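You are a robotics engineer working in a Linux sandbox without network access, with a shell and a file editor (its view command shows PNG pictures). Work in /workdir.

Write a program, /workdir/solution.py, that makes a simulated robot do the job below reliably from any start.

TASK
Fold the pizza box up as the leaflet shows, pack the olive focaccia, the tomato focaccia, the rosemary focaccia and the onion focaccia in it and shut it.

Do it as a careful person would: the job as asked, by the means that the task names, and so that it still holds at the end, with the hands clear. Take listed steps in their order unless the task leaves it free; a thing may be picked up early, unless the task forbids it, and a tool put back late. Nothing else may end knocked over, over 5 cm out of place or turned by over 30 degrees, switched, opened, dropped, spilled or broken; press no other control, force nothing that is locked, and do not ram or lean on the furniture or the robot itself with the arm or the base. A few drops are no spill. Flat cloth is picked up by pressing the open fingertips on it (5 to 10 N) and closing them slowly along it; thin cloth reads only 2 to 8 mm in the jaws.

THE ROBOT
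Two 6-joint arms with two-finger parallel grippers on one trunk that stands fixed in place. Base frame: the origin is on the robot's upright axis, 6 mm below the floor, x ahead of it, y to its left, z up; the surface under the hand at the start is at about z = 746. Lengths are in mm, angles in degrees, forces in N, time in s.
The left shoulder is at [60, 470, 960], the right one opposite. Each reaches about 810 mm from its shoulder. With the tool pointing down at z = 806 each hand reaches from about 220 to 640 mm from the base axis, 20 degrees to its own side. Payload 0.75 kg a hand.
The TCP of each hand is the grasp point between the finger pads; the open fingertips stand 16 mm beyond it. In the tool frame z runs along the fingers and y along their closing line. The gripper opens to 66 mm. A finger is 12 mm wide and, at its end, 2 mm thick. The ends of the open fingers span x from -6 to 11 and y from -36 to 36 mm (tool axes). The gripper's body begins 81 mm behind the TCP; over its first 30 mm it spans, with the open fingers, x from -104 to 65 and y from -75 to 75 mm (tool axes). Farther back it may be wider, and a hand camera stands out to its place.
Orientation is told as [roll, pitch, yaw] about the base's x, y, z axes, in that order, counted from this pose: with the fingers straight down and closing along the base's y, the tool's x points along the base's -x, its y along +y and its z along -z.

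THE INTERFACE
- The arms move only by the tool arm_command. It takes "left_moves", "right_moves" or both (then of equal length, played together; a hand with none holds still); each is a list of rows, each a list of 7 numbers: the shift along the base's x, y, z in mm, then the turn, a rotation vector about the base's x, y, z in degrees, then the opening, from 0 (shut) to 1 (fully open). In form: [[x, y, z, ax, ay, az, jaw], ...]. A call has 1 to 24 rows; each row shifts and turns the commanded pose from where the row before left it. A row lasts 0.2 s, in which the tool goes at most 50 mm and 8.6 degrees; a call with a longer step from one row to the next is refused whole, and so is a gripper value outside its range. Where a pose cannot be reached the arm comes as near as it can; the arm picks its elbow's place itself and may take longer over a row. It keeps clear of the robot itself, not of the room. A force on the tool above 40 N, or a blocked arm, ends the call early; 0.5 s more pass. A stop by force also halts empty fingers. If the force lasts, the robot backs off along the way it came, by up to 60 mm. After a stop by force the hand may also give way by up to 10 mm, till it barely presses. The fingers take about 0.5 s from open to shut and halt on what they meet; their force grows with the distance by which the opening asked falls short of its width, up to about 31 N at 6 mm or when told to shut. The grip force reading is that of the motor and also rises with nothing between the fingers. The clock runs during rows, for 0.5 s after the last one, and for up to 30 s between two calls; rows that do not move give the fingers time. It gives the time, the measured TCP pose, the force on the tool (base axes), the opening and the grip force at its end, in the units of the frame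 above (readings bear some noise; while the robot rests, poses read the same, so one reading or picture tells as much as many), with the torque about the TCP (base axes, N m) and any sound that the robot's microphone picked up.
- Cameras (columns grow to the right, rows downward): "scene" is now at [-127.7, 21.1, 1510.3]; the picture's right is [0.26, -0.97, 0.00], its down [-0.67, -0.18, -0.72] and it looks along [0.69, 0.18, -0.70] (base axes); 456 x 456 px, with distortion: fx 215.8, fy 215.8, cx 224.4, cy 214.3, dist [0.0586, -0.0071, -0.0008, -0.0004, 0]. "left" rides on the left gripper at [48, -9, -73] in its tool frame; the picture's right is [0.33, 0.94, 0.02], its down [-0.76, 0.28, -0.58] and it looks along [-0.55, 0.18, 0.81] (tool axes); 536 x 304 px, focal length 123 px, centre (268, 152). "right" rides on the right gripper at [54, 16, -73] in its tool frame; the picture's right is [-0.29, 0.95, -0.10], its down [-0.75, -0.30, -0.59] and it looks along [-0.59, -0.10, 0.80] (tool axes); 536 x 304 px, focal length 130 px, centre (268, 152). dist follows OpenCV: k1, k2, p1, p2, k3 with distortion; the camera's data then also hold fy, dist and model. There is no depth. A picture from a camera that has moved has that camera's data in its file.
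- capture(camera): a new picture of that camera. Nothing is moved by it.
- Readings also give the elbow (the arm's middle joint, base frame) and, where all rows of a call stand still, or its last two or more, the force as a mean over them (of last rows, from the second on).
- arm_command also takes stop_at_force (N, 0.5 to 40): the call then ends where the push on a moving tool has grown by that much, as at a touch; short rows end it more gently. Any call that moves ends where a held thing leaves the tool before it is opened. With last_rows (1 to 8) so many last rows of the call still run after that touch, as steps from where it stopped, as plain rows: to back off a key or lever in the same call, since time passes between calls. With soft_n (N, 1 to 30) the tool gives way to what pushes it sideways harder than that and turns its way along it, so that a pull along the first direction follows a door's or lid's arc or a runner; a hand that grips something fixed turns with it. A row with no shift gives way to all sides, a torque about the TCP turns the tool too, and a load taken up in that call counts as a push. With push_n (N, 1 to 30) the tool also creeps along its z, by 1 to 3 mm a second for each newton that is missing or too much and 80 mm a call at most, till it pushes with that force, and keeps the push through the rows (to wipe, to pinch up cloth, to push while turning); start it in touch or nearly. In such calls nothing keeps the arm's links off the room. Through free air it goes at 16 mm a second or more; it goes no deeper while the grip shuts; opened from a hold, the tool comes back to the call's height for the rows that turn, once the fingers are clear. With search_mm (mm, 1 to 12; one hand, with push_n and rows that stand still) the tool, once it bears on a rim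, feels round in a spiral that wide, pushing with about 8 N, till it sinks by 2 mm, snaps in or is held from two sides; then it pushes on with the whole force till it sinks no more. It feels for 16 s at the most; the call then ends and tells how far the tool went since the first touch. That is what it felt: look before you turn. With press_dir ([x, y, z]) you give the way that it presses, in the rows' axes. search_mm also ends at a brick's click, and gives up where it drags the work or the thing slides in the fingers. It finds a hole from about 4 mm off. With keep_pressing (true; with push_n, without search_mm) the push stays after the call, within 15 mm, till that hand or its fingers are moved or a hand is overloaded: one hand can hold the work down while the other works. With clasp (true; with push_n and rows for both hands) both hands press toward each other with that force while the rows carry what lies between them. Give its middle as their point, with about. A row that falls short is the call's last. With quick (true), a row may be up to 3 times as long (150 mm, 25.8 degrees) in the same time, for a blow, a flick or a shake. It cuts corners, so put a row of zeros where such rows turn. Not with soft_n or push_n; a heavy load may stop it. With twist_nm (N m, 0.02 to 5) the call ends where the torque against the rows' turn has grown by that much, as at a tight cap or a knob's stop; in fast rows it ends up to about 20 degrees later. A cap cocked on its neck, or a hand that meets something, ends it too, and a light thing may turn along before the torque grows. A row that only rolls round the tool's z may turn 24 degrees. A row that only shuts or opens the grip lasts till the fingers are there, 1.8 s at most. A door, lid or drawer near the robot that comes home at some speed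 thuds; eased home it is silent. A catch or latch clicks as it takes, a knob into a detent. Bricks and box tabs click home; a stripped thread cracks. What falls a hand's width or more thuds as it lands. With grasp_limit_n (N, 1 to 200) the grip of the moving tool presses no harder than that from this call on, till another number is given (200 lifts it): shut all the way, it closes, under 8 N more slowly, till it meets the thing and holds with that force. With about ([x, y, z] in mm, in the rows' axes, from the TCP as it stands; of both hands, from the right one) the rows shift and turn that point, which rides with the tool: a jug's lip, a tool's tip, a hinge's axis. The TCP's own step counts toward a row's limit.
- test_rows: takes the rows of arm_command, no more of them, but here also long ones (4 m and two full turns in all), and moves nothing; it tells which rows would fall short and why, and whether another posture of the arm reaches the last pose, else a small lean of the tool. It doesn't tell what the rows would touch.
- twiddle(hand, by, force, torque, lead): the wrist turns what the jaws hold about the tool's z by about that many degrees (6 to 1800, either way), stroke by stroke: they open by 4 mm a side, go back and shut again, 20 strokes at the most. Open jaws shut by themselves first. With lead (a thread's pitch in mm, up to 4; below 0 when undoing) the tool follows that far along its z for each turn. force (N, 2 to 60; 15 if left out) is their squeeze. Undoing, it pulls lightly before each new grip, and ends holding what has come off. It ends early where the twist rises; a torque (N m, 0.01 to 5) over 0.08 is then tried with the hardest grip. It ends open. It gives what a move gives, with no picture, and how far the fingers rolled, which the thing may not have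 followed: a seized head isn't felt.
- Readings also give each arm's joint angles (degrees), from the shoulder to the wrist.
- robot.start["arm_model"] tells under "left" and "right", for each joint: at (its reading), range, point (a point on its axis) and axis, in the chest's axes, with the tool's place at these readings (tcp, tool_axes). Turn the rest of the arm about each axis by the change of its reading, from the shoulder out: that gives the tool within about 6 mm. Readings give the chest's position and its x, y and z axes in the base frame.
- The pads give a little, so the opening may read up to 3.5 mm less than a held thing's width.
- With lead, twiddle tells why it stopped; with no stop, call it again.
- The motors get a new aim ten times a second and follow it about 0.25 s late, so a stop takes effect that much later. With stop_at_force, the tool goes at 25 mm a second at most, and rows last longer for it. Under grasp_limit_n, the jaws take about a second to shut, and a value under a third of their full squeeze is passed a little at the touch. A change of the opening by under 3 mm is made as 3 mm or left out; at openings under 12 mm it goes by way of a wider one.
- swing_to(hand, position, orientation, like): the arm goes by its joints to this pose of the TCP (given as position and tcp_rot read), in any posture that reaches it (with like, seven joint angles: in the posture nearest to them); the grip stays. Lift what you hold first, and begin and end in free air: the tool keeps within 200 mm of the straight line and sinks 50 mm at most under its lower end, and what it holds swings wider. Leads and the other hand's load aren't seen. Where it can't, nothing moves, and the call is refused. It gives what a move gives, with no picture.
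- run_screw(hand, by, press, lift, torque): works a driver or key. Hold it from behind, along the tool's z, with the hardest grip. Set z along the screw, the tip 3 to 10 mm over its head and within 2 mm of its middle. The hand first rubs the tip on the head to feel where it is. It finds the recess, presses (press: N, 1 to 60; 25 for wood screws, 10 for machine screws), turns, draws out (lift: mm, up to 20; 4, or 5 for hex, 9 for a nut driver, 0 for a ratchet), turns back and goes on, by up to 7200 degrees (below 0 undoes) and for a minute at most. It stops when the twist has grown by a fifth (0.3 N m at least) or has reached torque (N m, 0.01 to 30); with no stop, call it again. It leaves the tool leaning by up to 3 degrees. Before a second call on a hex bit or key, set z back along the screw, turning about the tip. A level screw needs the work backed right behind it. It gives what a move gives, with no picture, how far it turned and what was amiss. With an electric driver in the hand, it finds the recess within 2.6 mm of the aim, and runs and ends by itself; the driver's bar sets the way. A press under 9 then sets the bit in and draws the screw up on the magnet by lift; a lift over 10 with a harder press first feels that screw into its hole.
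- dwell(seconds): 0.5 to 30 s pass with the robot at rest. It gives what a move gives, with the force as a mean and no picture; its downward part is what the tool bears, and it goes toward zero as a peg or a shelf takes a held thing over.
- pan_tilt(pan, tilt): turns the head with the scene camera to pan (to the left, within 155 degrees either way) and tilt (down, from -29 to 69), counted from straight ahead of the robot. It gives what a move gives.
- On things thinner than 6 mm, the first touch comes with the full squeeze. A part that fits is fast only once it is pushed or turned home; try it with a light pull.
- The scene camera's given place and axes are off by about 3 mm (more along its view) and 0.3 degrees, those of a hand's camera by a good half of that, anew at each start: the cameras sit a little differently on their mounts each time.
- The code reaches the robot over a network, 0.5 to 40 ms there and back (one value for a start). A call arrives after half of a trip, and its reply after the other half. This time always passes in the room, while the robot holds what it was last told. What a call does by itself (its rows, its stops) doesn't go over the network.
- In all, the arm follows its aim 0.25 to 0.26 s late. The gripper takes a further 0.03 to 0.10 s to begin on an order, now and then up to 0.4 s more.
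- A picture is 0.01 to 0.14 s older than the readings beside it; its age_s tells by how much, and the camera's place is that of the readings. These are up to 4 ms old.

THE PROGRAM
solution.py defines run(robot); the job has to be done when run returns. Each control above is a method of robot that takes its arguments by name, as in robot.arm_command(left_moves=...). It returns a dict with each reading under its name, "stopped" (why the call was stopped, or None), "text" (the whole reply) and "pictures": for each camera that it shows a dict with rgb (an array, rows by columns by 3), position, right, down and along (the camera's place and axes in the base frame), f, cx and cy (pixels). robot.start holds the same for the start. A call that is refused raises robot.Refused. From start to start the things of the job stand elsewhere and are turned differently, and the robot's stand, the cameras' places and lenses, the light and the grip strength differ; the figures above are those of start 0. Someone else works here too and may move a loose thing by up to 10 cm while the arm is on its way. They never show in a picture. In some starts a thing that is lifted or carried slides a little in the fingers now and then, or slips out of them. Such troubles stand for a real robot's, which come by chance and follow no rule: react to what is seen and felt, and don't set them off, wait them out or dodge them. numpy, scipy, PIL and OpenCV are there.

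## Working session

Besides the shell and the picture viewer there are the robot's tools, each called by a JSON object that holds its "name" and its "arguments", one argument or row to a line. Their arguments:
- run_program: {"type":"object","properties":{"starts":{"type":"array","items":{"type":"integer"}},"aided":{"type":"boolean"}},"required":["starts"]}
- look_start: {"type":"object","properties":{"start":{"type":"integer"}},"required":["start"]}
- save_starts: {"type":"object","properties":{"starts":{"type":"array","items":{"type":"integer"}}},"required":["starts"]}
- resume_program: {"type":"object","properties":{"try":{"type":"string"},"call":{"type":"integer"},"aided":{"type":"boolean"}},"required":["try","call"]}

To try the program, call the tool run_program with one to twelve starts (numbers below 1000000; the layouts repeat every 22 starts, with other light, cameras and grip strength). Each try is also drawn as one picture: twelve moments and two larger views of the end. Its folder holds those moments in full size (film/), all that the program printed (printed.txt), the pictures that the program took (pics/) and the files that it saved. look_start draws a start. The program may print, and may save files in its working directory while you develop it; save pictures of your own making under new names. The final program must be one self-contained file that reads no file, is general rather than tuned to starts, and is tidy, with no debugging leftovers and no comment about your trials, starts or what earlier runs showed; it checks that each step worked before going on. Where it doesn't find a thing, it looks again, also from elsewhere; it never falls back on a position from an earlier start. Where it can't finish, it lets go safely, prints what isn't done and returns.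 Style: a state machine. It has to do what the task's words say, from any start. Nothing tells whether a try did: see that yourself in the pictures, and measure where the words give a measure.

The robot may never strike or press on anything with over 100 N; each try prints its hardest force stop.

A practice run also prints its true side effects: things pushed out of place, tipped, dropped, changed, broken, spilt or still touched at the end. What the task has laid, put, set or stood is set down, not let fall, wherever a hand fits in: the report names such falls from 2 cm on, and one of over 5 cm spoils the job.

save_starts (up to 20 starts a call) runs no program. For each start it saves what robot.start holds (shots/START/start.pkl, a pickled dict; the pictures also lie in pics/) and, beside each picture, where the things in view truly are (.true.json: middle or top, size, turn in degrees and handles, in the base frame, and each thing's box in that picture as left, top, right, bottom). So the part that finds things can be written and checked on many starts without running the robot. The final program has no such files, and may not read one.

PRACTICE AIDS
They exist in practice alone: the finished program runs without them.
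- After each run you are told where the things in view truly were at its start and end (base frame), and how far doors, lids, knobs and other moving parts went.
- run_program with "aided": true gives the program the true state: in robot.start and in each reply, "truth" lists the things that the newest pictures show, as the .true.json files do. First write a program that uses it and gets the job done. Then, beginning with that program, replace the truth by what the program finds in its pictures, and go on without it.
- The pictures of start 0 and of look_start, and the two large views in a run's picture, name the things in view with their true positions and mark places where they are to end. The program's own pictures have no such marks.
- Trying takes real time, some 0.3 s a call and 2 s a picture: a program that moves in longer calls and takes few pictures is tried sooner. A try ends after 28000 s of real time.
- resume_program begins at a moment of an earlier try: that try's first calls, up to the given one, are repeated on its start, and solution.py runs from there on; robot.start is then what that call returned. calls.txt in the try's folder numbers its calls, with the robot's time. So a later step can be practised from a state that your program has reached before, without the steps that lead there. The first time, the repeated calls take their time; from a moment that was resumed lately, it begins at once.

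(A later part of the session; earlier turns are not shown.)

```bash
cd /workdir; cmp solution.py final_136.py && echo same; wc solution.py; ls runs | tail -15; cat runs/136_start176/printed.txt; ls runs/136_start176
```

```text
same
  2081  13056 105561 solution.py
133_start157
134_start157
135_start157
136_start162
136_start163
136_start164
136_start165
136_start166
136_start167
136_start168
136_start170
136_start171
136_start172
136_start176
136_start179
Starting over with raising the near side because the finger slipped off the near side.
Starting over with creasing the front wall because stopped in row 6 (right hand): the force on the tool passed its limit at 43 N (the readings are from after the stop); the commanded pose is now the measured one.
Starting over with creasing the front wall because stopped in row 7 (right hand): the force on the tool passed its limit at 44 N (the readings are from after the stop); the commanded pose is now the measured one.
Starting over with creasing the front wall because stopped in row 7 (right hand): the force on the tool passed its limit at 44 N (the readings are from after the stop); the commanded pose is now the measured one.
Starting over with bending up the inner wall because a hand fell short of its goal.
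Starting over with bending up the inner wall because a hand fell short of its goal.
Starting over with bending up the inner wall because a hand fell short of its goal.
Starting over with bending up the inner wall because a hand fell short of its goal.
Starting over with bending up the inner wall because a hand fell short of its goal.
Stopped because a hand fell short of its goal. Not done: bending up the inner wall, rolling the front wall over, folding in the far back ear, folding in the near back ear, raising the back wall, folding in the far wing, folding in the near wing, folding in the flap, packing the focaccias, shutting the lid.
calls.txt
film
film.png
pics
printed.txt
solution.py
```

```bash
cd /workdir; wc src/*.py; cat src/m_job.py
```

```text
   105    361   2627 src/a_head.py
   108    762   4721 src/b_kin.py
   219   1184  10173 src/c_arms.py
   123    604   5122 src/d_box.py
   234   1757  13427 src/e_sight.py
   158   1220   9361 src/f_room.py
   167   1269   8201 src/g_strokes.py
   124    974   7305 src/h_plan.py
   211   1347  11797 src/i_worker.py
   591   3468  32051 src/j_skills.py
    81    242   2813 src/m_job.py
   113    521   7739 src/x_dev.py
  2234  13709 115337 total


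# ---------------------------------------------------------------- the state machine

State = enum.Enum("State", "SURVEY PLACE WORK CHECK RECOVER GIVE_UP DONE END")
TRIES = 6


class Job(Folder):
    """For each step of the leaflet: places the box, works on it and checks the result before going on."""

    def __init__(self, robot):
        super().__init__(robot)
        self.reason = ""
        self.number = self.shifts = 0

    def on_survey(self):
        self.survey()
        self.look()
        return State.PLACE

    def on_place(self):
        note('mark')
        target = self.planner.better_place(self.number, self.box.pose)
        if target is None or self.shifts >= 2:
            return State.WORK
        self.shifts += 1
        (self.slide if self.number else self.drag)(target)
        self.look()
        note(f'PUT {target[:2,3]}{atan2d(target[1,0],target[0,0]):.0f}')
        return State.PLACE

    def on_work(self):
        step, self.shifts = STEPS[self.number], 0
        getattr(self, step.skill)(step.part)
        return State.CHECK

    def on_check(self):
        step = STEPS[self.number]
        self.box = self.box.folded(step.result)
        self.look(dict.fromkeys(step.least, 0), trust=12)
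        note('did')
        for name, least in step.least.items():
            if self.box.angle[name] < least:
                raise Trouble(f"the {name} is folded by only {self.box.angle[name]:.0f} degrees")
        self.number += 1
        return State.PLACE if self.number < len(STEPS) else State.DONE

    def on_recover(self):
        print(f"Starting over with {STEPS[self.number].name} because {self.reason}.")
        self.withdraw()
        if not self.planner:
            return State.SURVEY
        self.box = self.glance(SIDE, STEPS[self.number].result)
        self.look(STEPS[self.number].result)
        return State.PLACE

    def on_give_up(self):
        with contextlib.suppress(Trouble, self.robot.Refused):
            self.withdraw()
        print(f"Stopped because {self.reason}. Not done: {', '.join(step.name for step in STEPS[self.number:])}.")
        return State.END

    def on_done(self):
        print("The box is folded, holds the four focaccias and is shut.")
        return State.END

    def run(self, state=State.SURVEY):
        tries = collections.Counter()
        while state != State.END:
            try:
                state = getattr(self, "on_" + state.name.lower())()
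            except (Trouble, self.robot.Refused) as trouble:
                self.reason, progress = str(trouble), (self.number, len(self.filled))
                tries[progress] += 1
                note('TROUBLE ' + self.reason[:90])
                state = State.RECOVER if tries[progress] < TRIES else State.GIVE_UP


def run(robot):
    Job(robot).run()
```

View /workdir/runs/136_start176/film.png

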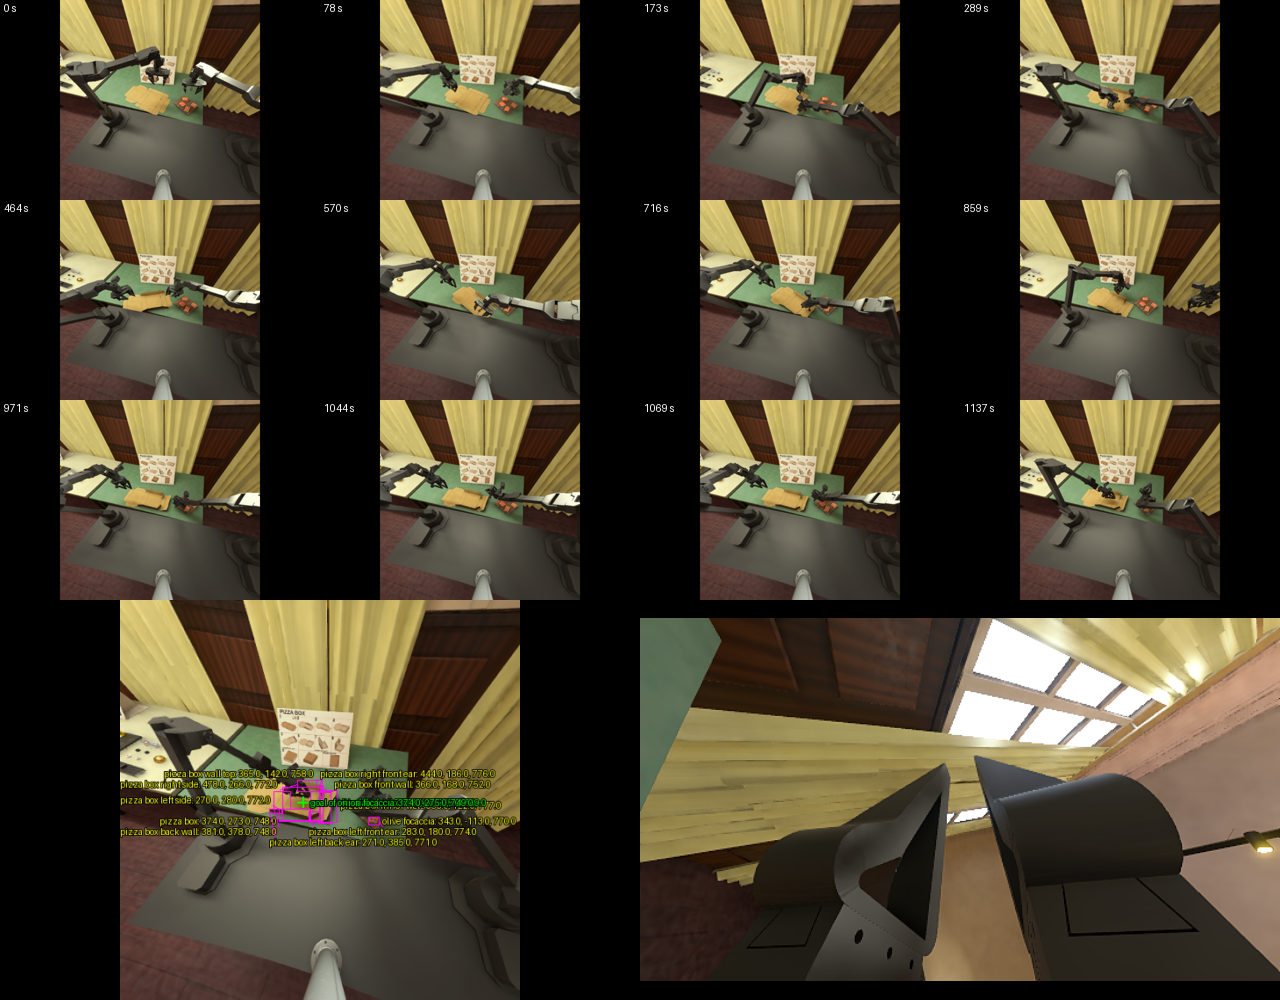

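```bash
cd /workdir; cat src/a_head.py src/c_arms.py src/d_box.py src/g_strokes.py
```

```text
"""Folds a pizza box from its flat blank, packs four focaccias in it and shuts it."""
import collections
import contextlib
import enum
import functools
import itertools
import re

import cv2
import numpy as np
from scipy.interpolate import interp1d
from scipy.ndimage import distance_transform_edt, map_coordinates
from scipy.optimize import linear_sum_assignment
from scipy.spatial.distance import cdist
from scipy.spatial.transform import Rotation


class Trouble(Exception):
    """A step could not be carried out."""


# ---------------------------------------------------------------- geometry

EX, EY, EZ = np.eye(3)
ZERO = np.zeros(3)


def sind(a):
    return np.sin(np.radians(a))


def cosd(a):
    return np.cos(np.radians(a))


def acosd(c):
    return np.degrees(np.arccos(np.clip(c, -1, 1)))


def atan2d(y, x):
    return np.degrees(np.arctan2(y, x))


def excess(a):
    return np.maximum(a, 0)


def unit(v):
    v = np.asarray(v, float)
    return v / (np.linalg.norm(v, axis=-1, keepdims=True) + 1e-12)


def axis_turn(axis, angle):
    R = np.zeros(np.shape(angle) + (3, 3))
    i, j = (axis + 1) % 3, (axis + 2) % 3
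    R[..., axis, axis] = 1
    R[..., i, i] = R[..., j, j] = cosd(angle)
    R[..., j, i] = sind(angle)
    R[..., i, j] = -R[..., j, i]
    return R


rx, ry, rz = (functools.partial(axis_turn, axis) for axis in range(3))


def turn(vector):
    """Rotation matrix of a rotation vector in degrees."""
    return cv2.Rodrigues(np.radians(np.asarray(vector, float)))[0]


def turn_vector(R):
    return Rotation.from_matrix(R).as_rotvec(degrees=True)


def frame(R=np.eye(3), p=(0, 0, 0)):
    T = np.zeros(np.broadcast_shapes(np.shape(R)[:-2], np.shape(p)[:-1]) + (4, 4))
    T[..., :3, :3], T[..., :3, 3], T[..., 3, 3] = R, p, 1
    return T


def inverse(T):
    return frame(T[:3, :3].T, -T[:3, :3].T @ T[:3, 3])


def apply(T, points):
    """Takes a point or an array of points along with a motion, or a list of points with each of many motions."""
    shift = T[..., :3, 3] if np.ndim(points) == 1 else T[..., None, :3, 3]
    return np.asarray(points, float) @ np.swapaxes(T[..., :3, :3], -1, -2) + shift


def apart(A, B):
    return np.linalg.norm((A - B)[:3, 3])


def about(R, point):
    """The rigid motion that turns by R about a point."""
    return frame(R, np.asarray(point, float) - R @ point)


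def blend(A, B, s, point=(0, 0, 0)):
    """The pose a share s of the way from A to B; the given tool point goes straight."""
    R = turn(s * turn_vector(B[:3, :3] @ A[:3, :3].T)) @ A[:3, :3]
    return frame(R, (1 - s) * apply(A, point) + s * apply(B, point) - R @ point)


# ---------------------------------------------------------------- moving the arms

JOINT_FRICTION = np.array([0.34, 0.72, 0.52, 0.15, 0.15, 0.3])
JOINT_STIFFNESS = np.array([1.25, 4.8, 3.7, 1.2, 2.0, 0.4])


def sag(q):
    """How far each soft joint must be led to bear the arm's weight."""
    level = sind(q[1] + q[2])
    return np.array([0, -0.9 * sind(q[1] + 11) - 0.6 * level, -0.55 * level, 0, 0, 0])


class Arm:
    """What is known of one arm: readings, their errors and the pose last commanded."""

    def __init__(self, hand, reply):
        self.hand = hand
        self.zero, self.sense, self.bias = np.zeros((3, 6))
        self.jaw = 1.0
        self.push = np.zeros(3)
        self.read(reply)
        self.command = self.goal = self.reading
        self.aim = self.ordered = self.q_before = self.q

    def read(self, reply):
        h = self.hand
        R = Rotation.from_euler("xyz", reply[h + "_tcp_rot"], degrees=True).as_matrix() @ DOWN
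        self.reading = frame(R, reply[h + "_position"])
        self.q = np.delete(reply[h + "_joint angles"], 2)
        exact = joints_for(h, self.reading)
        if np.abs(exact - self.q).max() < 2:
            self.q = exact
        self.force = np.array(reply.get(h + "_mean force", reply[h + "_force"]), float)
        self.width = reply[h + "_grip_width"]

    @property
    def pose(self):
        """Best estimate of where the tool truly is."""
        return forward(self.hand, self.q + self.zero)

    def tip(self, point=TIP):
        return apply(self.pose, point)

    def lag(self):
        return apply(self.goal, TIP) - self.tip()

    def balls(self):
        """Balls that cover the whole arm."""
        balls = hull(self.hand, self.pose, self.width / OPENING)
        return np.vstack([balls, np.linspace(balls[-6] + [0, 0, 0, 14], [*shoulder(self.hand), 50], 7)])

    def levers(self, q):
        """How the fingertips move with each joint, in metres a radian."""
        here = apply(forward(self.hand, q), TIP)
        return np.array([apply(forward(self.hand, q + d), TIP) - here for d in 0.0573 * np.eye(6)])

    def strain(self, q):
        """How far each soft joint must be led to bear the arm and exert self.push."""
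        return sag(q) + (self.levers(q) @ self.push / JOINT_STIFFNESS if self.push.any() else 0.0)

    def stiffness(self):
        """Newtons at the fingertips for each millimetre that they are held off their command."""
        levers = self.levers(self.q)
        return np.linalg.inv(17.45 * levers.T @ (levers / JOINT_STIFFNESS[:, None]))

    def row_to(self, goal, jaw, push):
        """The row that takes the tool to a true pose, leading each joint by its friction."""
        q, self.push = joints_for(self.hand, goal) - self.zero, push
        self.sense = np.clip(self.sense + (q - self.aim) / 0.12, -1, 1)
        self.ordered = q + self.bias + JOINT_FRICTION * self.sense + self.strain(q)
        command = forward(self.hand, self.ordered)
        shift = command[:3, 3] - self.command[:3, 3]
        spin = turn_vector(command[:3, :3] @ self.command[:3, :3].T)
        share = min(1.0, 49 / (np.linalg.norm(shift) + 1e-9), 8.5 / (np.linalg.norm(spin) + 1e-9))
        self.command = frame(turn(share * spin) @ self.command[:3, :3], self.command[:3, 3] + share * shift)
        self.aim, self.goal, self.jaw = q, goal, jaw
        return [float(v) for v in (*(share * shift), *(share * spin), np.clip(jaw, 0, 1))]

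    def learn(self):
        """In free air, splits each joint's lag behind its command into friction and sag."""
        lag = self.ordered - self.q - self.strain(self.q)
        sliding = self.sense * (self.q - self.q_before) > 0.12
        held = np.clip(self.bias, lag - JOINT_FRICTION, lag + JOINT_FRICTION)
        self.bias += 0.6 * (np.where(sliding, lag - JOINT_FRICTION * np.sign(self.sense), held) - self.bias)
        self.sense = np.clip((lag - self.bias) / JOINT_FRICTION, -1, 1)
        self.aim = self.q.copy()


class Arms:
    """Moves both arms along paths of true poses."""

    def __init__(self, robot):
        self.robot = robot
        self.arm = {h: Arm(h, robot.start) for h in SIDE}
        self.heard_click = False

    def __getitem__(self, hand):
        return self.arm[hand]

    def balls(self):
        return np.vstack([arm.balls() for arm in self.arm.values()])

    def take(self, reply):
        for arm in self.arm.values():
            arm.read(reply)
        self.heard_click |= "click" in str(reply.get("heard"))
        return reply

    def chain(self, hand, marks, speed=30.0):
        """Cuts a path through marks of (pose, jaw, push) into rows; speed is in mm a row."""
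        arm = self.arm[hand]
        rows = [(arm.goal, arm.jaw, arm.push)]
        for pose, jaw, push in marks:
            last, last_jaw, last_push = rows[-1]
            far = apart(pose, last) / speed
            spin = np.linalg.norm(turn_vector(pose[:3, :3] @ last[:3, :3].T)) / min(6.5, 1.5 + speed / 2)
            n = int(np.ceil(max(1, far, spin, 3 * abs(jaw - last_jaw), np.linalg.norm(push - last_push) / 3)))
            rows += [(blend(last, pose, s, TIP), last_jaw + s * (jaw - last_jaw), last_push + s * (push - last_push))
                     for s in np.arange(1, n + 1) / n]
        return rows[1:]

    def steps(self, hand, poses, jaw=None, push=None, speed=30.0):
        arm = self.arm[hand]
        jaw = arm.jaw if jaw is None else jaw
        push = arm.push if push is None else np.asarray(push, float)
        return self.chain(hand, [(pose, jaw, push) for pose in poses or [arm.goal]], speed)

    def play(self, plans, **options):
        """Plays the steps of one or both hands together; goes on where a call ends early for a harmless reason."""
        count = max(len(p) for p in plans.values())
        plans = {h: p + p[-1:] * (count - len(p)) for h, p in plans.items()}
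        for h, plan in plans.items():
            self.arm[h].q_before = self.arm[h].q
            if joint_margin(h, np.array([step[0] for step in plan])).min() < -15:
                raise Trouble(f"a path of the {h} hand is out of reach")
        done = 0
        while done < count:
            rows = {h + "_moves": [self.arm[h].row_to(*s) for s in p[done:done + 24]] for h, p in plans.items()}
            reply = self.take(self.robot.arm_command(**rows, **options))
            short = [int(re.search(r"\d+", str(remark))[0]) for key, remark in reply.items() if "out of reach" in key]
            if reply["stopped"]:
                plans = {h: plans.get(h, [(arm.goal, arm.jaw, arm.push)] * count) for h, arm in self.arm.items()}
                self.anchor(*SIDE)
                slip = re.search(r"row (\d+) \((\w+) hand.*left the tool", reply["stopped"])
                if not slip or self.arm[slip[2]].width < EMPTY:
                    raise Trouble(reply["stopped"])
                done = min(done + int(slip[1]), count - 1)
            elif short:
                self.anchor(*plans)
                done += min(short)
                if any(apart(self.arm[h].pose, plan[done - 1][0]) > 25 for h, plan in plans.items()):
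                    raise Trouble("a hand fell short of its goal")
            else:
                done += 24

    def move(self, hand, *poses, jaw=None, push=None, speed=30.0, **options):
        self.play({hand: self.steps(hand, poses, jaw, push, speed)}, **options)

    def follow(self, hand, legs, speed=5.0, most=10.0, after=None):
        """Follows legs of (pose, jaw, expected load), pushing harder where the tool falls behind; calls after for each."""
        arm, extra = self.arm[hand], np.zeros(3)
        for leg in legs:
            self.play({hand: self.chain(hand, [(pose, jaw, load + extra) for pose, jaw, load in leg], speed)})
            extra += 0.6 * arm.stiffness() @ arm.lag()
            extra *= min(1.0, most / (np.linalg.norm(extra) + 1e-9))
            note(extra, hand, peek=1)
            if after:
                after()

    def bear(self, hand, force, idle):
        """With the fingertips stuck on something, trims the push until the reading matches."""
        arm = self.arm[hand]
        for _ in range(2):
            missing = force + arm.force - idle
            if np.linalg.norm(missing) < 3.5:
                break
            self.move(hand, push=arm.push + 0.8 * missing)

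    def settle(self, hand, within=1.5, tries=2):
        """In free air, corrects the command until the tool rests at its goal."""
        arm = self.arm[hand]
        for _ in range(tries):
            if np.linalg.norm(arm.lag()) < within:
                break
            arm.learn()
            self.move(hand, arm.goal)

    def reach(self, hand, *poses, within=1.5, **how):
        """Moves through free air and settles at the last pose."""
        plan = self.steps(hand, poses, **how)
        before = plan[-2][0] if len(plan) > 1 else self.arm[hand].goal
        end, *rest = plan[-1]
        self.play({hand: plan[:-1] + [(blend(before, end, s), *rest) for s in (0.6, 0.88, 1.0)]})
        self.settle(hand, within)

    def anchor(self, *hands):
        """Tells hands outright to stay where they are, so that the poses from which rows count are known."""
        for hand in hands:
            arm = self.arm[hand]
            arm.push, arm.ordered = ZERO, arm.q + sag(arm.q)
            arm.command = forward(hand, arm.ordered)
            angles = Rotation.from_matrix(arm.command[:3, :3] @ DOWN).as_euler("xyz", degrees=True)
            with contextlib.suppress(self.robot.Refused):
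                self.take(self.robot.swing_to(hand=hand, position=arm.command[:3, 3].tolist(), orientation=angles.tolist(),
                                              like=np.insert(arm.ordered, 2, 0).tolist()))
            arm.goal = arm.pose

    def pinch(self, hand, force=200):
        self.move(hand, jaw=0, grasp_limit_n=force)
        if self.arm[hand].width < EMPTY:
            raise Trouble(f"the {hand} hand missed the card")

    def nudge(self, hand, offset, **how):
        self.move(hand, frame(p=offset) @ self.arm[hand].goal, **how)

    def wait(self, seconds):
        self.take(self.robot.dwell(seconds=seconds))


# ---------------------------------------------------------------- the box

CARD = 3.0
SIDE_REST = 72.0
ENDS = {"far": 1, "near": -1}


def symmetric(half):
    return half + [(-x, y) for x, y in half[::-1]]


def cutting_plan():
    """Each panel of the flat blank: its parent, a point on its crease, its way out from there, its outline."""
    plan = {
        "base": (None, (0, 0), (0, 1), symmetric([(101.5, -81.5), (101.5, 81.5)])),
        "front": ("base", (0, -81.5), (0, -1), symmetric([(100.5, -129.6), (100.5, -81.5)])),
        "top": ("front", (0, -129.6), (0, -1), symmetric([(99.5, -136.4), (99.5, -129.6)])),
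        "inner": ("top", (0, -136.4), (0, -1),
                  symmetric([(36, -181.7), (39, -184.8), (73, -184.8), (76, -181.7), (98, -181.7), (99, -136.4)])),
        "back": ("base", (0, 81.5), (0, 1), symmetric([(100.5, 81.5), (100.5, 129.7)])),
        "lid": ("back", (0, 129.7), (0, 1), symmetric([(97, 129.7), (97, 282.5)])),
        "flap": ("lid", (0, 282.5), (0, 1), symmetric([(95, 282.5), (79.3, 322.5)])),
    }
    for end, s in ENDS.items():
        for name, parent, crease, out, outline in (
                ("side", "base", (101.5, 0), (1, 0), [(101.5, -78), (149.8, -78), (149.8, 78), (101.5, 78)]),
                ("front ear", end + " side", (125, -78.1), (0, -1),
                 [(103, -137), (138.5, -137), (148.3, -118), (148.3, -78.1), (103, -78.1)]),
                ("back ear", end + " side", (125, 78.1), (0, 1),
                 [(103.5, 78.1), (147, 78.1), (147, 114), (136.5, 132.2), (103.5, 132.2)]),
                ("wing", "lid", (97, 206), (1, 0),
                 [(97, 135.5), (104.5, 135.5), (127, 161), (135.5, 179), (135.5, 262.5), (97, 276)])):
            plan[f"{end} {name}"] = (parent, (s * crease[0], crease[1]), (s * out[0], out[1]),
                                     [(s * x, y) for x, y in outline[::s]])
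    return {name: Panel(parent, np.array([*crease, 0.0]), np.array([*out, 0.0]), np.c_[outline, np.zeros(len(outline))])
            for name, (parent, crease, out, outline) in plan.items()}


Panel = collections.namedtuple("Panel", "parent crease out outline")
PANELS = cutting_plan()
CREASES, OUTS = (np.array([panel[k] for panel in PANELS.values()]) for k in (1, 2))


def rim_points():
    """Points along the panels' outlines: their panel numbers, places in the flat blank and ways out."""
    found = []
    for number, panel in enumerate(PANELS.values()):
        corners = panel.outline
        winding = np.sign(np.cross(corners, np.roll(corners, -1, 0))[:, 2].sum())
        for a, b in zip(corners, np.roll(corners, -1, 0)):
            length = np.linalg.norm(b - a)
            found += [(number, a + along * unit(b - a), winding * np.cross(unit(b - a), EZ))
                      for along in np.linspace(3.5, length - 3.5, int(length / 6))]
    return map(np.array, zip(*found))


def panel_chart():
    chart = np.full((700, 700), -1, np.int16)
    for number, panel in enumerate(PANELS.values()):
        cv2.fillPoly(chart, [np.int32(np.rint(panel.outline[:, :2] + 350))], number)
    return chart


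RIM_PANEL, RIM, RIM_OUT = rim_points()
PANEL_CHART = panel_chart()


def panel_at(points):
    """Numbers of the panels at points of the flat blank, -1 off it."""
    column, row = np.clip(np.rint(points[:, :2] + 350), 0, 699).astype(int).T
    return PANEL_CHART[row, column]


def carry(places, panels, points):
    """Takes points of the flat blank along with their panels."""
    return np.einsum("nij,nj->ni", places[panels, :3, :3], points) + places[panels, :3, 3]


@functools.lru_cache(4096)
def hinge(name, angle):
    panel = PANELS[name]
    return about(turn(angle * np.cross(panel.out, EZ)), panel.crease)


class Box:
    """Where the box is and how far each crease is folded. Its y points to the lid."""

    def __init__(self, pose, angle=None):
        self.pose = pose
        self.angle = dict(dict.fromkeys(PANELS, 0.0), **(angle or {}))

    def folded(self, angles):
        return Box(self.pose, dict(self.angle, **angles))

    def places(self):
        """For each panel, the motion that takes it from the flat blank to where it is."""
        places = {None: self.pose}
        for name, panel in PANELS.items():
            places[name] = places[panel.parent] @ hinge(name, float(self.angle[name]))
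        del places[None]
        return places

    def place(self, name):
        return self.places()[name]

    def springy(self):
        """The panels that may have given way since they were folded."""
        if self.angle["inner"] < 60:
            return [name for name in ("far side", "near side", "front", "top") if self.angle[name] > 5]
        return ["back", "lid"] * bool(self.angle["back"] > 5)

    def yaw(self):
        return atan2d(*self.pose[1::-1, 0])

    def way(self, vector):
        return self.pose[:3, :3] @ np.asarray(vector, float)

    def balls(self):
        """Balls along the rims of the panels."""
        points = carry(np.array(list(self.places().values())), RIM_PANEL[::2], RIM[::2])
        return np.c_[points, np.full(len(points), CARD / 2)]




# ---------------------------------------------------------------- where the hands go to work the card
# A stroke maps the progress of a fold to the tool's pose, its opening and the load that it has to exert.

CREASE_MOMENT = 1.72
SIDE_HEIGHT = 48.3
PRYING_SPOT = -45 * EY
GRIP_LEANS = (12, 18, 24, 6, 0)
ROLL_LEANS = ((12, 10), (12, 3), (24, 17), (24, 10), (24, 3), (12, -4))
PICKING_JAW, CARRYING_HEIGHT = 0.92, 100.0
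SLOTS = ((36, 36), (-38, 36), (36, -33), (-38, -33))


def legs(stroke, stops):
    """Cuts a stroke at the stops into legs for Arms.follow."""
    return [[stroke(t) for t in ((a + b) / 2, b)] for a, b in zip(stops, stops[1:])]


def prying_tool(name):
    """The left tool's attitude with one pad facing the edge of a side, and that pad."""
    out = PANELS[name].out
    R = attitude(90, 8, atan2d(-out[1], -out[0]))
    return R, pad(np.sign(R[:, 1] @ out))


def prying_pose(box, name, place):
    return box.pose @ tip_at(place, *prying_tool(name))


def side_stroke(box, name, crease, angle):
    """A pad pushes a side over."""
    out = PANELS[name].out
    ray, across = out * cosd(angle) + EZ * sind(angle), EZ * cosd(angle) - out * sind(angle)
    if angle < 82:
        height = np.clip(SIDE_HEIGHT * sind(angle) - 14, 2, 34)
        place = SIDE_HEIGHT * ray - (SIDE_HEIGHT * sind(angle) - height) * (EZ + 0.14 * out)
        load = 6 * across - np.clip((65 - angle) / 6, 0, 6) * ray
    else:
        place, load = 35 * ray, 7.5 * across
    return prying_pose(box, name, crease + place - CARD / 2 * across + 25 * EY), 1.0, box.way(load)


def ear_pose(box, name, R, angle, off=0.0):
    """The shut fingers, in attitude R, lie against the outer face of an ear."""
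    panel, T = PANELS[name], box.folded({name: angle}).place(name)
    flank = FINGERS @ R.T
    flank = flank[flank[:, 2] < 24] @ T[:3, :3]
    radius = np.clip(42 - np.average(flank @ panel.out, weights=np.exp(flank @ (EZ - 0.2 * panel.out) / 2)), 30, 56)
    place = panel.crease + radius * panel.out - 4 * np.sign(panel.crease[0]) * EX - (CARD / 2 + flank[:, 2].max() + off) * EZ
    return tip_at(apply(T, place), R)


def side_grip(box, end, along, pitch, lean):
    """A standing side is between the fingers."""
    return box.pose @ tip_at([(102 + lean / 3) * end, along, 24], rx(pitch) @ attitude(90, lean, 90 + 90 * end))


def tipping_stroke(box, end, angle):
    """A grip on a side swings the base up about the front crease."""
    swing = about(rx(angle), PANELS["front"].crease)
    pose = tip_at(apply(swing, [104 * end, 55, 24]), rx(0.45 * angle - 15) @ attitude(90, 6, 90 + 90 * end))
    return box.pose @ pose, 0.0, box.way(min(4, angle / 4) * swing[:3, 2])


def ray_at(slope):
    """The direction of a part of the front wall that has risen to a slope."""
    return EZ * sind(slope) - EY * cosd(slope)


def pinning_pose(box, front):
    """The shut left fingers reach between the ears and bear on the front wall."""
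    return box.pose @ tip_at(PANELS["front"].crease + 33 * ray_at(front) + 3 * ray_at(front + 90), rx(-50) @ ry(-8) @ DOWN)


def hooking_stroke(box, lean, front, slope):
    """The shut right fingers push the inner wall up to a slope, first with their flank and then with their tips."""
    flank = max(slope, 65)
    edge = PANELS["front"].crease + 48 * ray_at(front) + 52 * ray_at(slope)
    place = edge - np.interp(slope, [65, 110], [28, 20]) * ray_at(flank) - 3.5 * ray_at(flank + 90)
    return box.pose @ tip_at(place, rx(45) @ ry(-lean) @ DOWN), 0.0, box.way(np.interp(slope, [50, 110], [3, 7]) * ray_at(slope + 90))


def rolling_stroke(box, leans, front, slope=0.0):
    """The outer finger raises the front wall; the inner one rolls the inner wall over to a slope."""
    ray, across = ray_at(front), ray_at(front + 90)
    tilt, width, load = np.interp(front, [40, 80], [48, 62]), OPENING, 5 * across
    outer = (PANELS["front"].crease - 10 * EX + np.interp(slope, [180, 235], [38, 24]) * ray
             - (CARD / 2 + 14 * max(0, sind(90 - tilt - front))) * across)
    if slope:
        rolled = Box(np.eye(4), {"front": front, "top": min(88, slope - front - 8), "inner": max(8, slope - front - 88)})
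        span = apply(rolled.place("inner"), [-10, -165, -CARD / 2]) - outer
        tilt, width = max(0, atan2d(span[2], span[1])), np.linalg.norm(span) + np.interp(slope, [170, 210], [0, 5])
        load = np.interp(slope, [150, 185], [5, 1]) * EY - np.interp(slope, [150, 195], [0, 12]) * EZ
    jaw, lean = width / OPENING, np.interp(tilt, [0, 25], leans)
    return box.pose @ tip_at(outer, rx(tilt) @ ry(-lean) @ DOWN, pad(-1, jaw)), jaw, box.way(load)


def front_grip(box, lean, width=10.0, rock=0.0, height=15.0):
    """The rolled front wall is between the fingers."""
    return box.pose @ tip_at([-10, -83 + width / 2, height], rx(rock) @ ry(-lean) @ DOWN)


def rolling_poses(box, leans):
    """The pose from which the front wall is approached, and some that the hand passes as it rolls it."""
    before = frame(p=box.way([0, -18, 2])) @ rolling_stroke(box, leans, box.angle["front"])[0]
    return [before, *(rolling_stroke(box, leans, 85, slope)[0] for slope in (122, 140, 160, 182, 235)), front_grip(box, leans[0], 22)]


def raising_pose(box, slope):
    """The lower finger is behind the end of the lid, which rises to a slope in one with the back wall."""
    place = apply(about(rx(slope), PANELS["back"].crease), [0, 298, -CARD / 2 - 24 * max(0, sind(45 - slope))])
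    return box.pose @ tip_at(place, rx(np.clip(slope, 45, 75) - 90) @ DOWN, pad(1))


def rim_pose(box, name, twist, out, up, point=TIP):
    """The tool is twisted about the crease of a wing or the flap, with one of its points out and up from there."""
    panel = PANELS[name]
    place = panel.crease + abs(panel.out[0]) * 34 * EY + out * panel.out + up * EZ
    R = turn(twist * np.cross(panel.out, EZ)) @ rz(min(4, -15 * panel.out[0])) @ rx(-90) @ DOWN
    return box.place("lid") @ tip_at(place, R, point)


def twisting_pose(box, name, angle):
    """A grip holds a wing or the flap at an angle; for the flap the lid dips to spare the wrist."""
    radius, dip = (10, box.angle["back"] - 16) if name == "flap" else (25, 0)
    lowered = box.folded({"back": box.angle["back"] - dip * np.interp(angle, [70, 124], [0, 1])})
    return rim_pose(lowered, name, angle, radius * cosd(angle), radius * sind(angle))


def flattening_pose(box, name, twist, inward, jaw=1.0, below=3.0):
    """One finger is under the lid and the other outside a standing wing."""
    return rim_pose(box, name, -twist, -inward, -below - 5 * sind(twist), pad(1, jaw))


def closing_stroke(box, slope):
    """The front finger leads the lid shut while the other backs the box."""
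    T = box.folded({"back": min(slope, 90), "lid": max(0, slope - 90)}).place("lid")
    lean, jaw = np.interp(slope, [40, 90, 136, 162, 180], [62, 47, 45, 28, 20]), np.interp(slope, [12, 50], [0, 1])
    along = np.interp(slope, [40, 95, 136], [132, 85, (OPENING * cosd(lean) - 1) / -cosd(max(slope, 136))])
    place = apply(T, [-25, 129.7 + along, -CARD / 2 - np.interp(slope, [40, 70, 150], [8, 2, 1])])
    return tip_at(place, box.pose[:3, :3] @ rx(-lean) @ DOWN, pad(-1, jaw)), jaw, np.interp(slope, [40, 125], [0, 5]) * T[:3, 2]


def fence_pose(box, x, y, z, lean=42):
    """The right hand leans in from the front, under the closing lid."""
    return box.pose @ tip_at([x, y, z], attitude(-90, lean, 90))


def piece_grip(piece, pitch, roll=0.0):
    """The fingers are on the long sides of a focaccia, their tips swung by pitch toward its x and by roll toward its y."""
    depth = PIECE[2] / 2 - 3.5 - 5 * abs(sind(pitch)) - 25 * abs(sind(roll))
    return piece @ tip_at([2 + pitch / 8, 0, -depth], rx(roll) @ ry(-pitch) @ DOWN)


def slot_pose(box, slot):
    return box.pose @ frame(rz(90), [*slot, (CARD + PIECE[2]) / 2])


def slot_pitches(slot):
    """How far the fingers can lean in a slot without touching the front wall."""
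    return (0, 5, 10, 15) + (21, 27) * (slot[1] > 0)


def viewing_pose(target, R, distance):
    """The hand's camera sees the target from a distance, clear of the fingers."""
    return tip_at(target, R, CAMERA + [-0.17 * distance, 0, distance])
```

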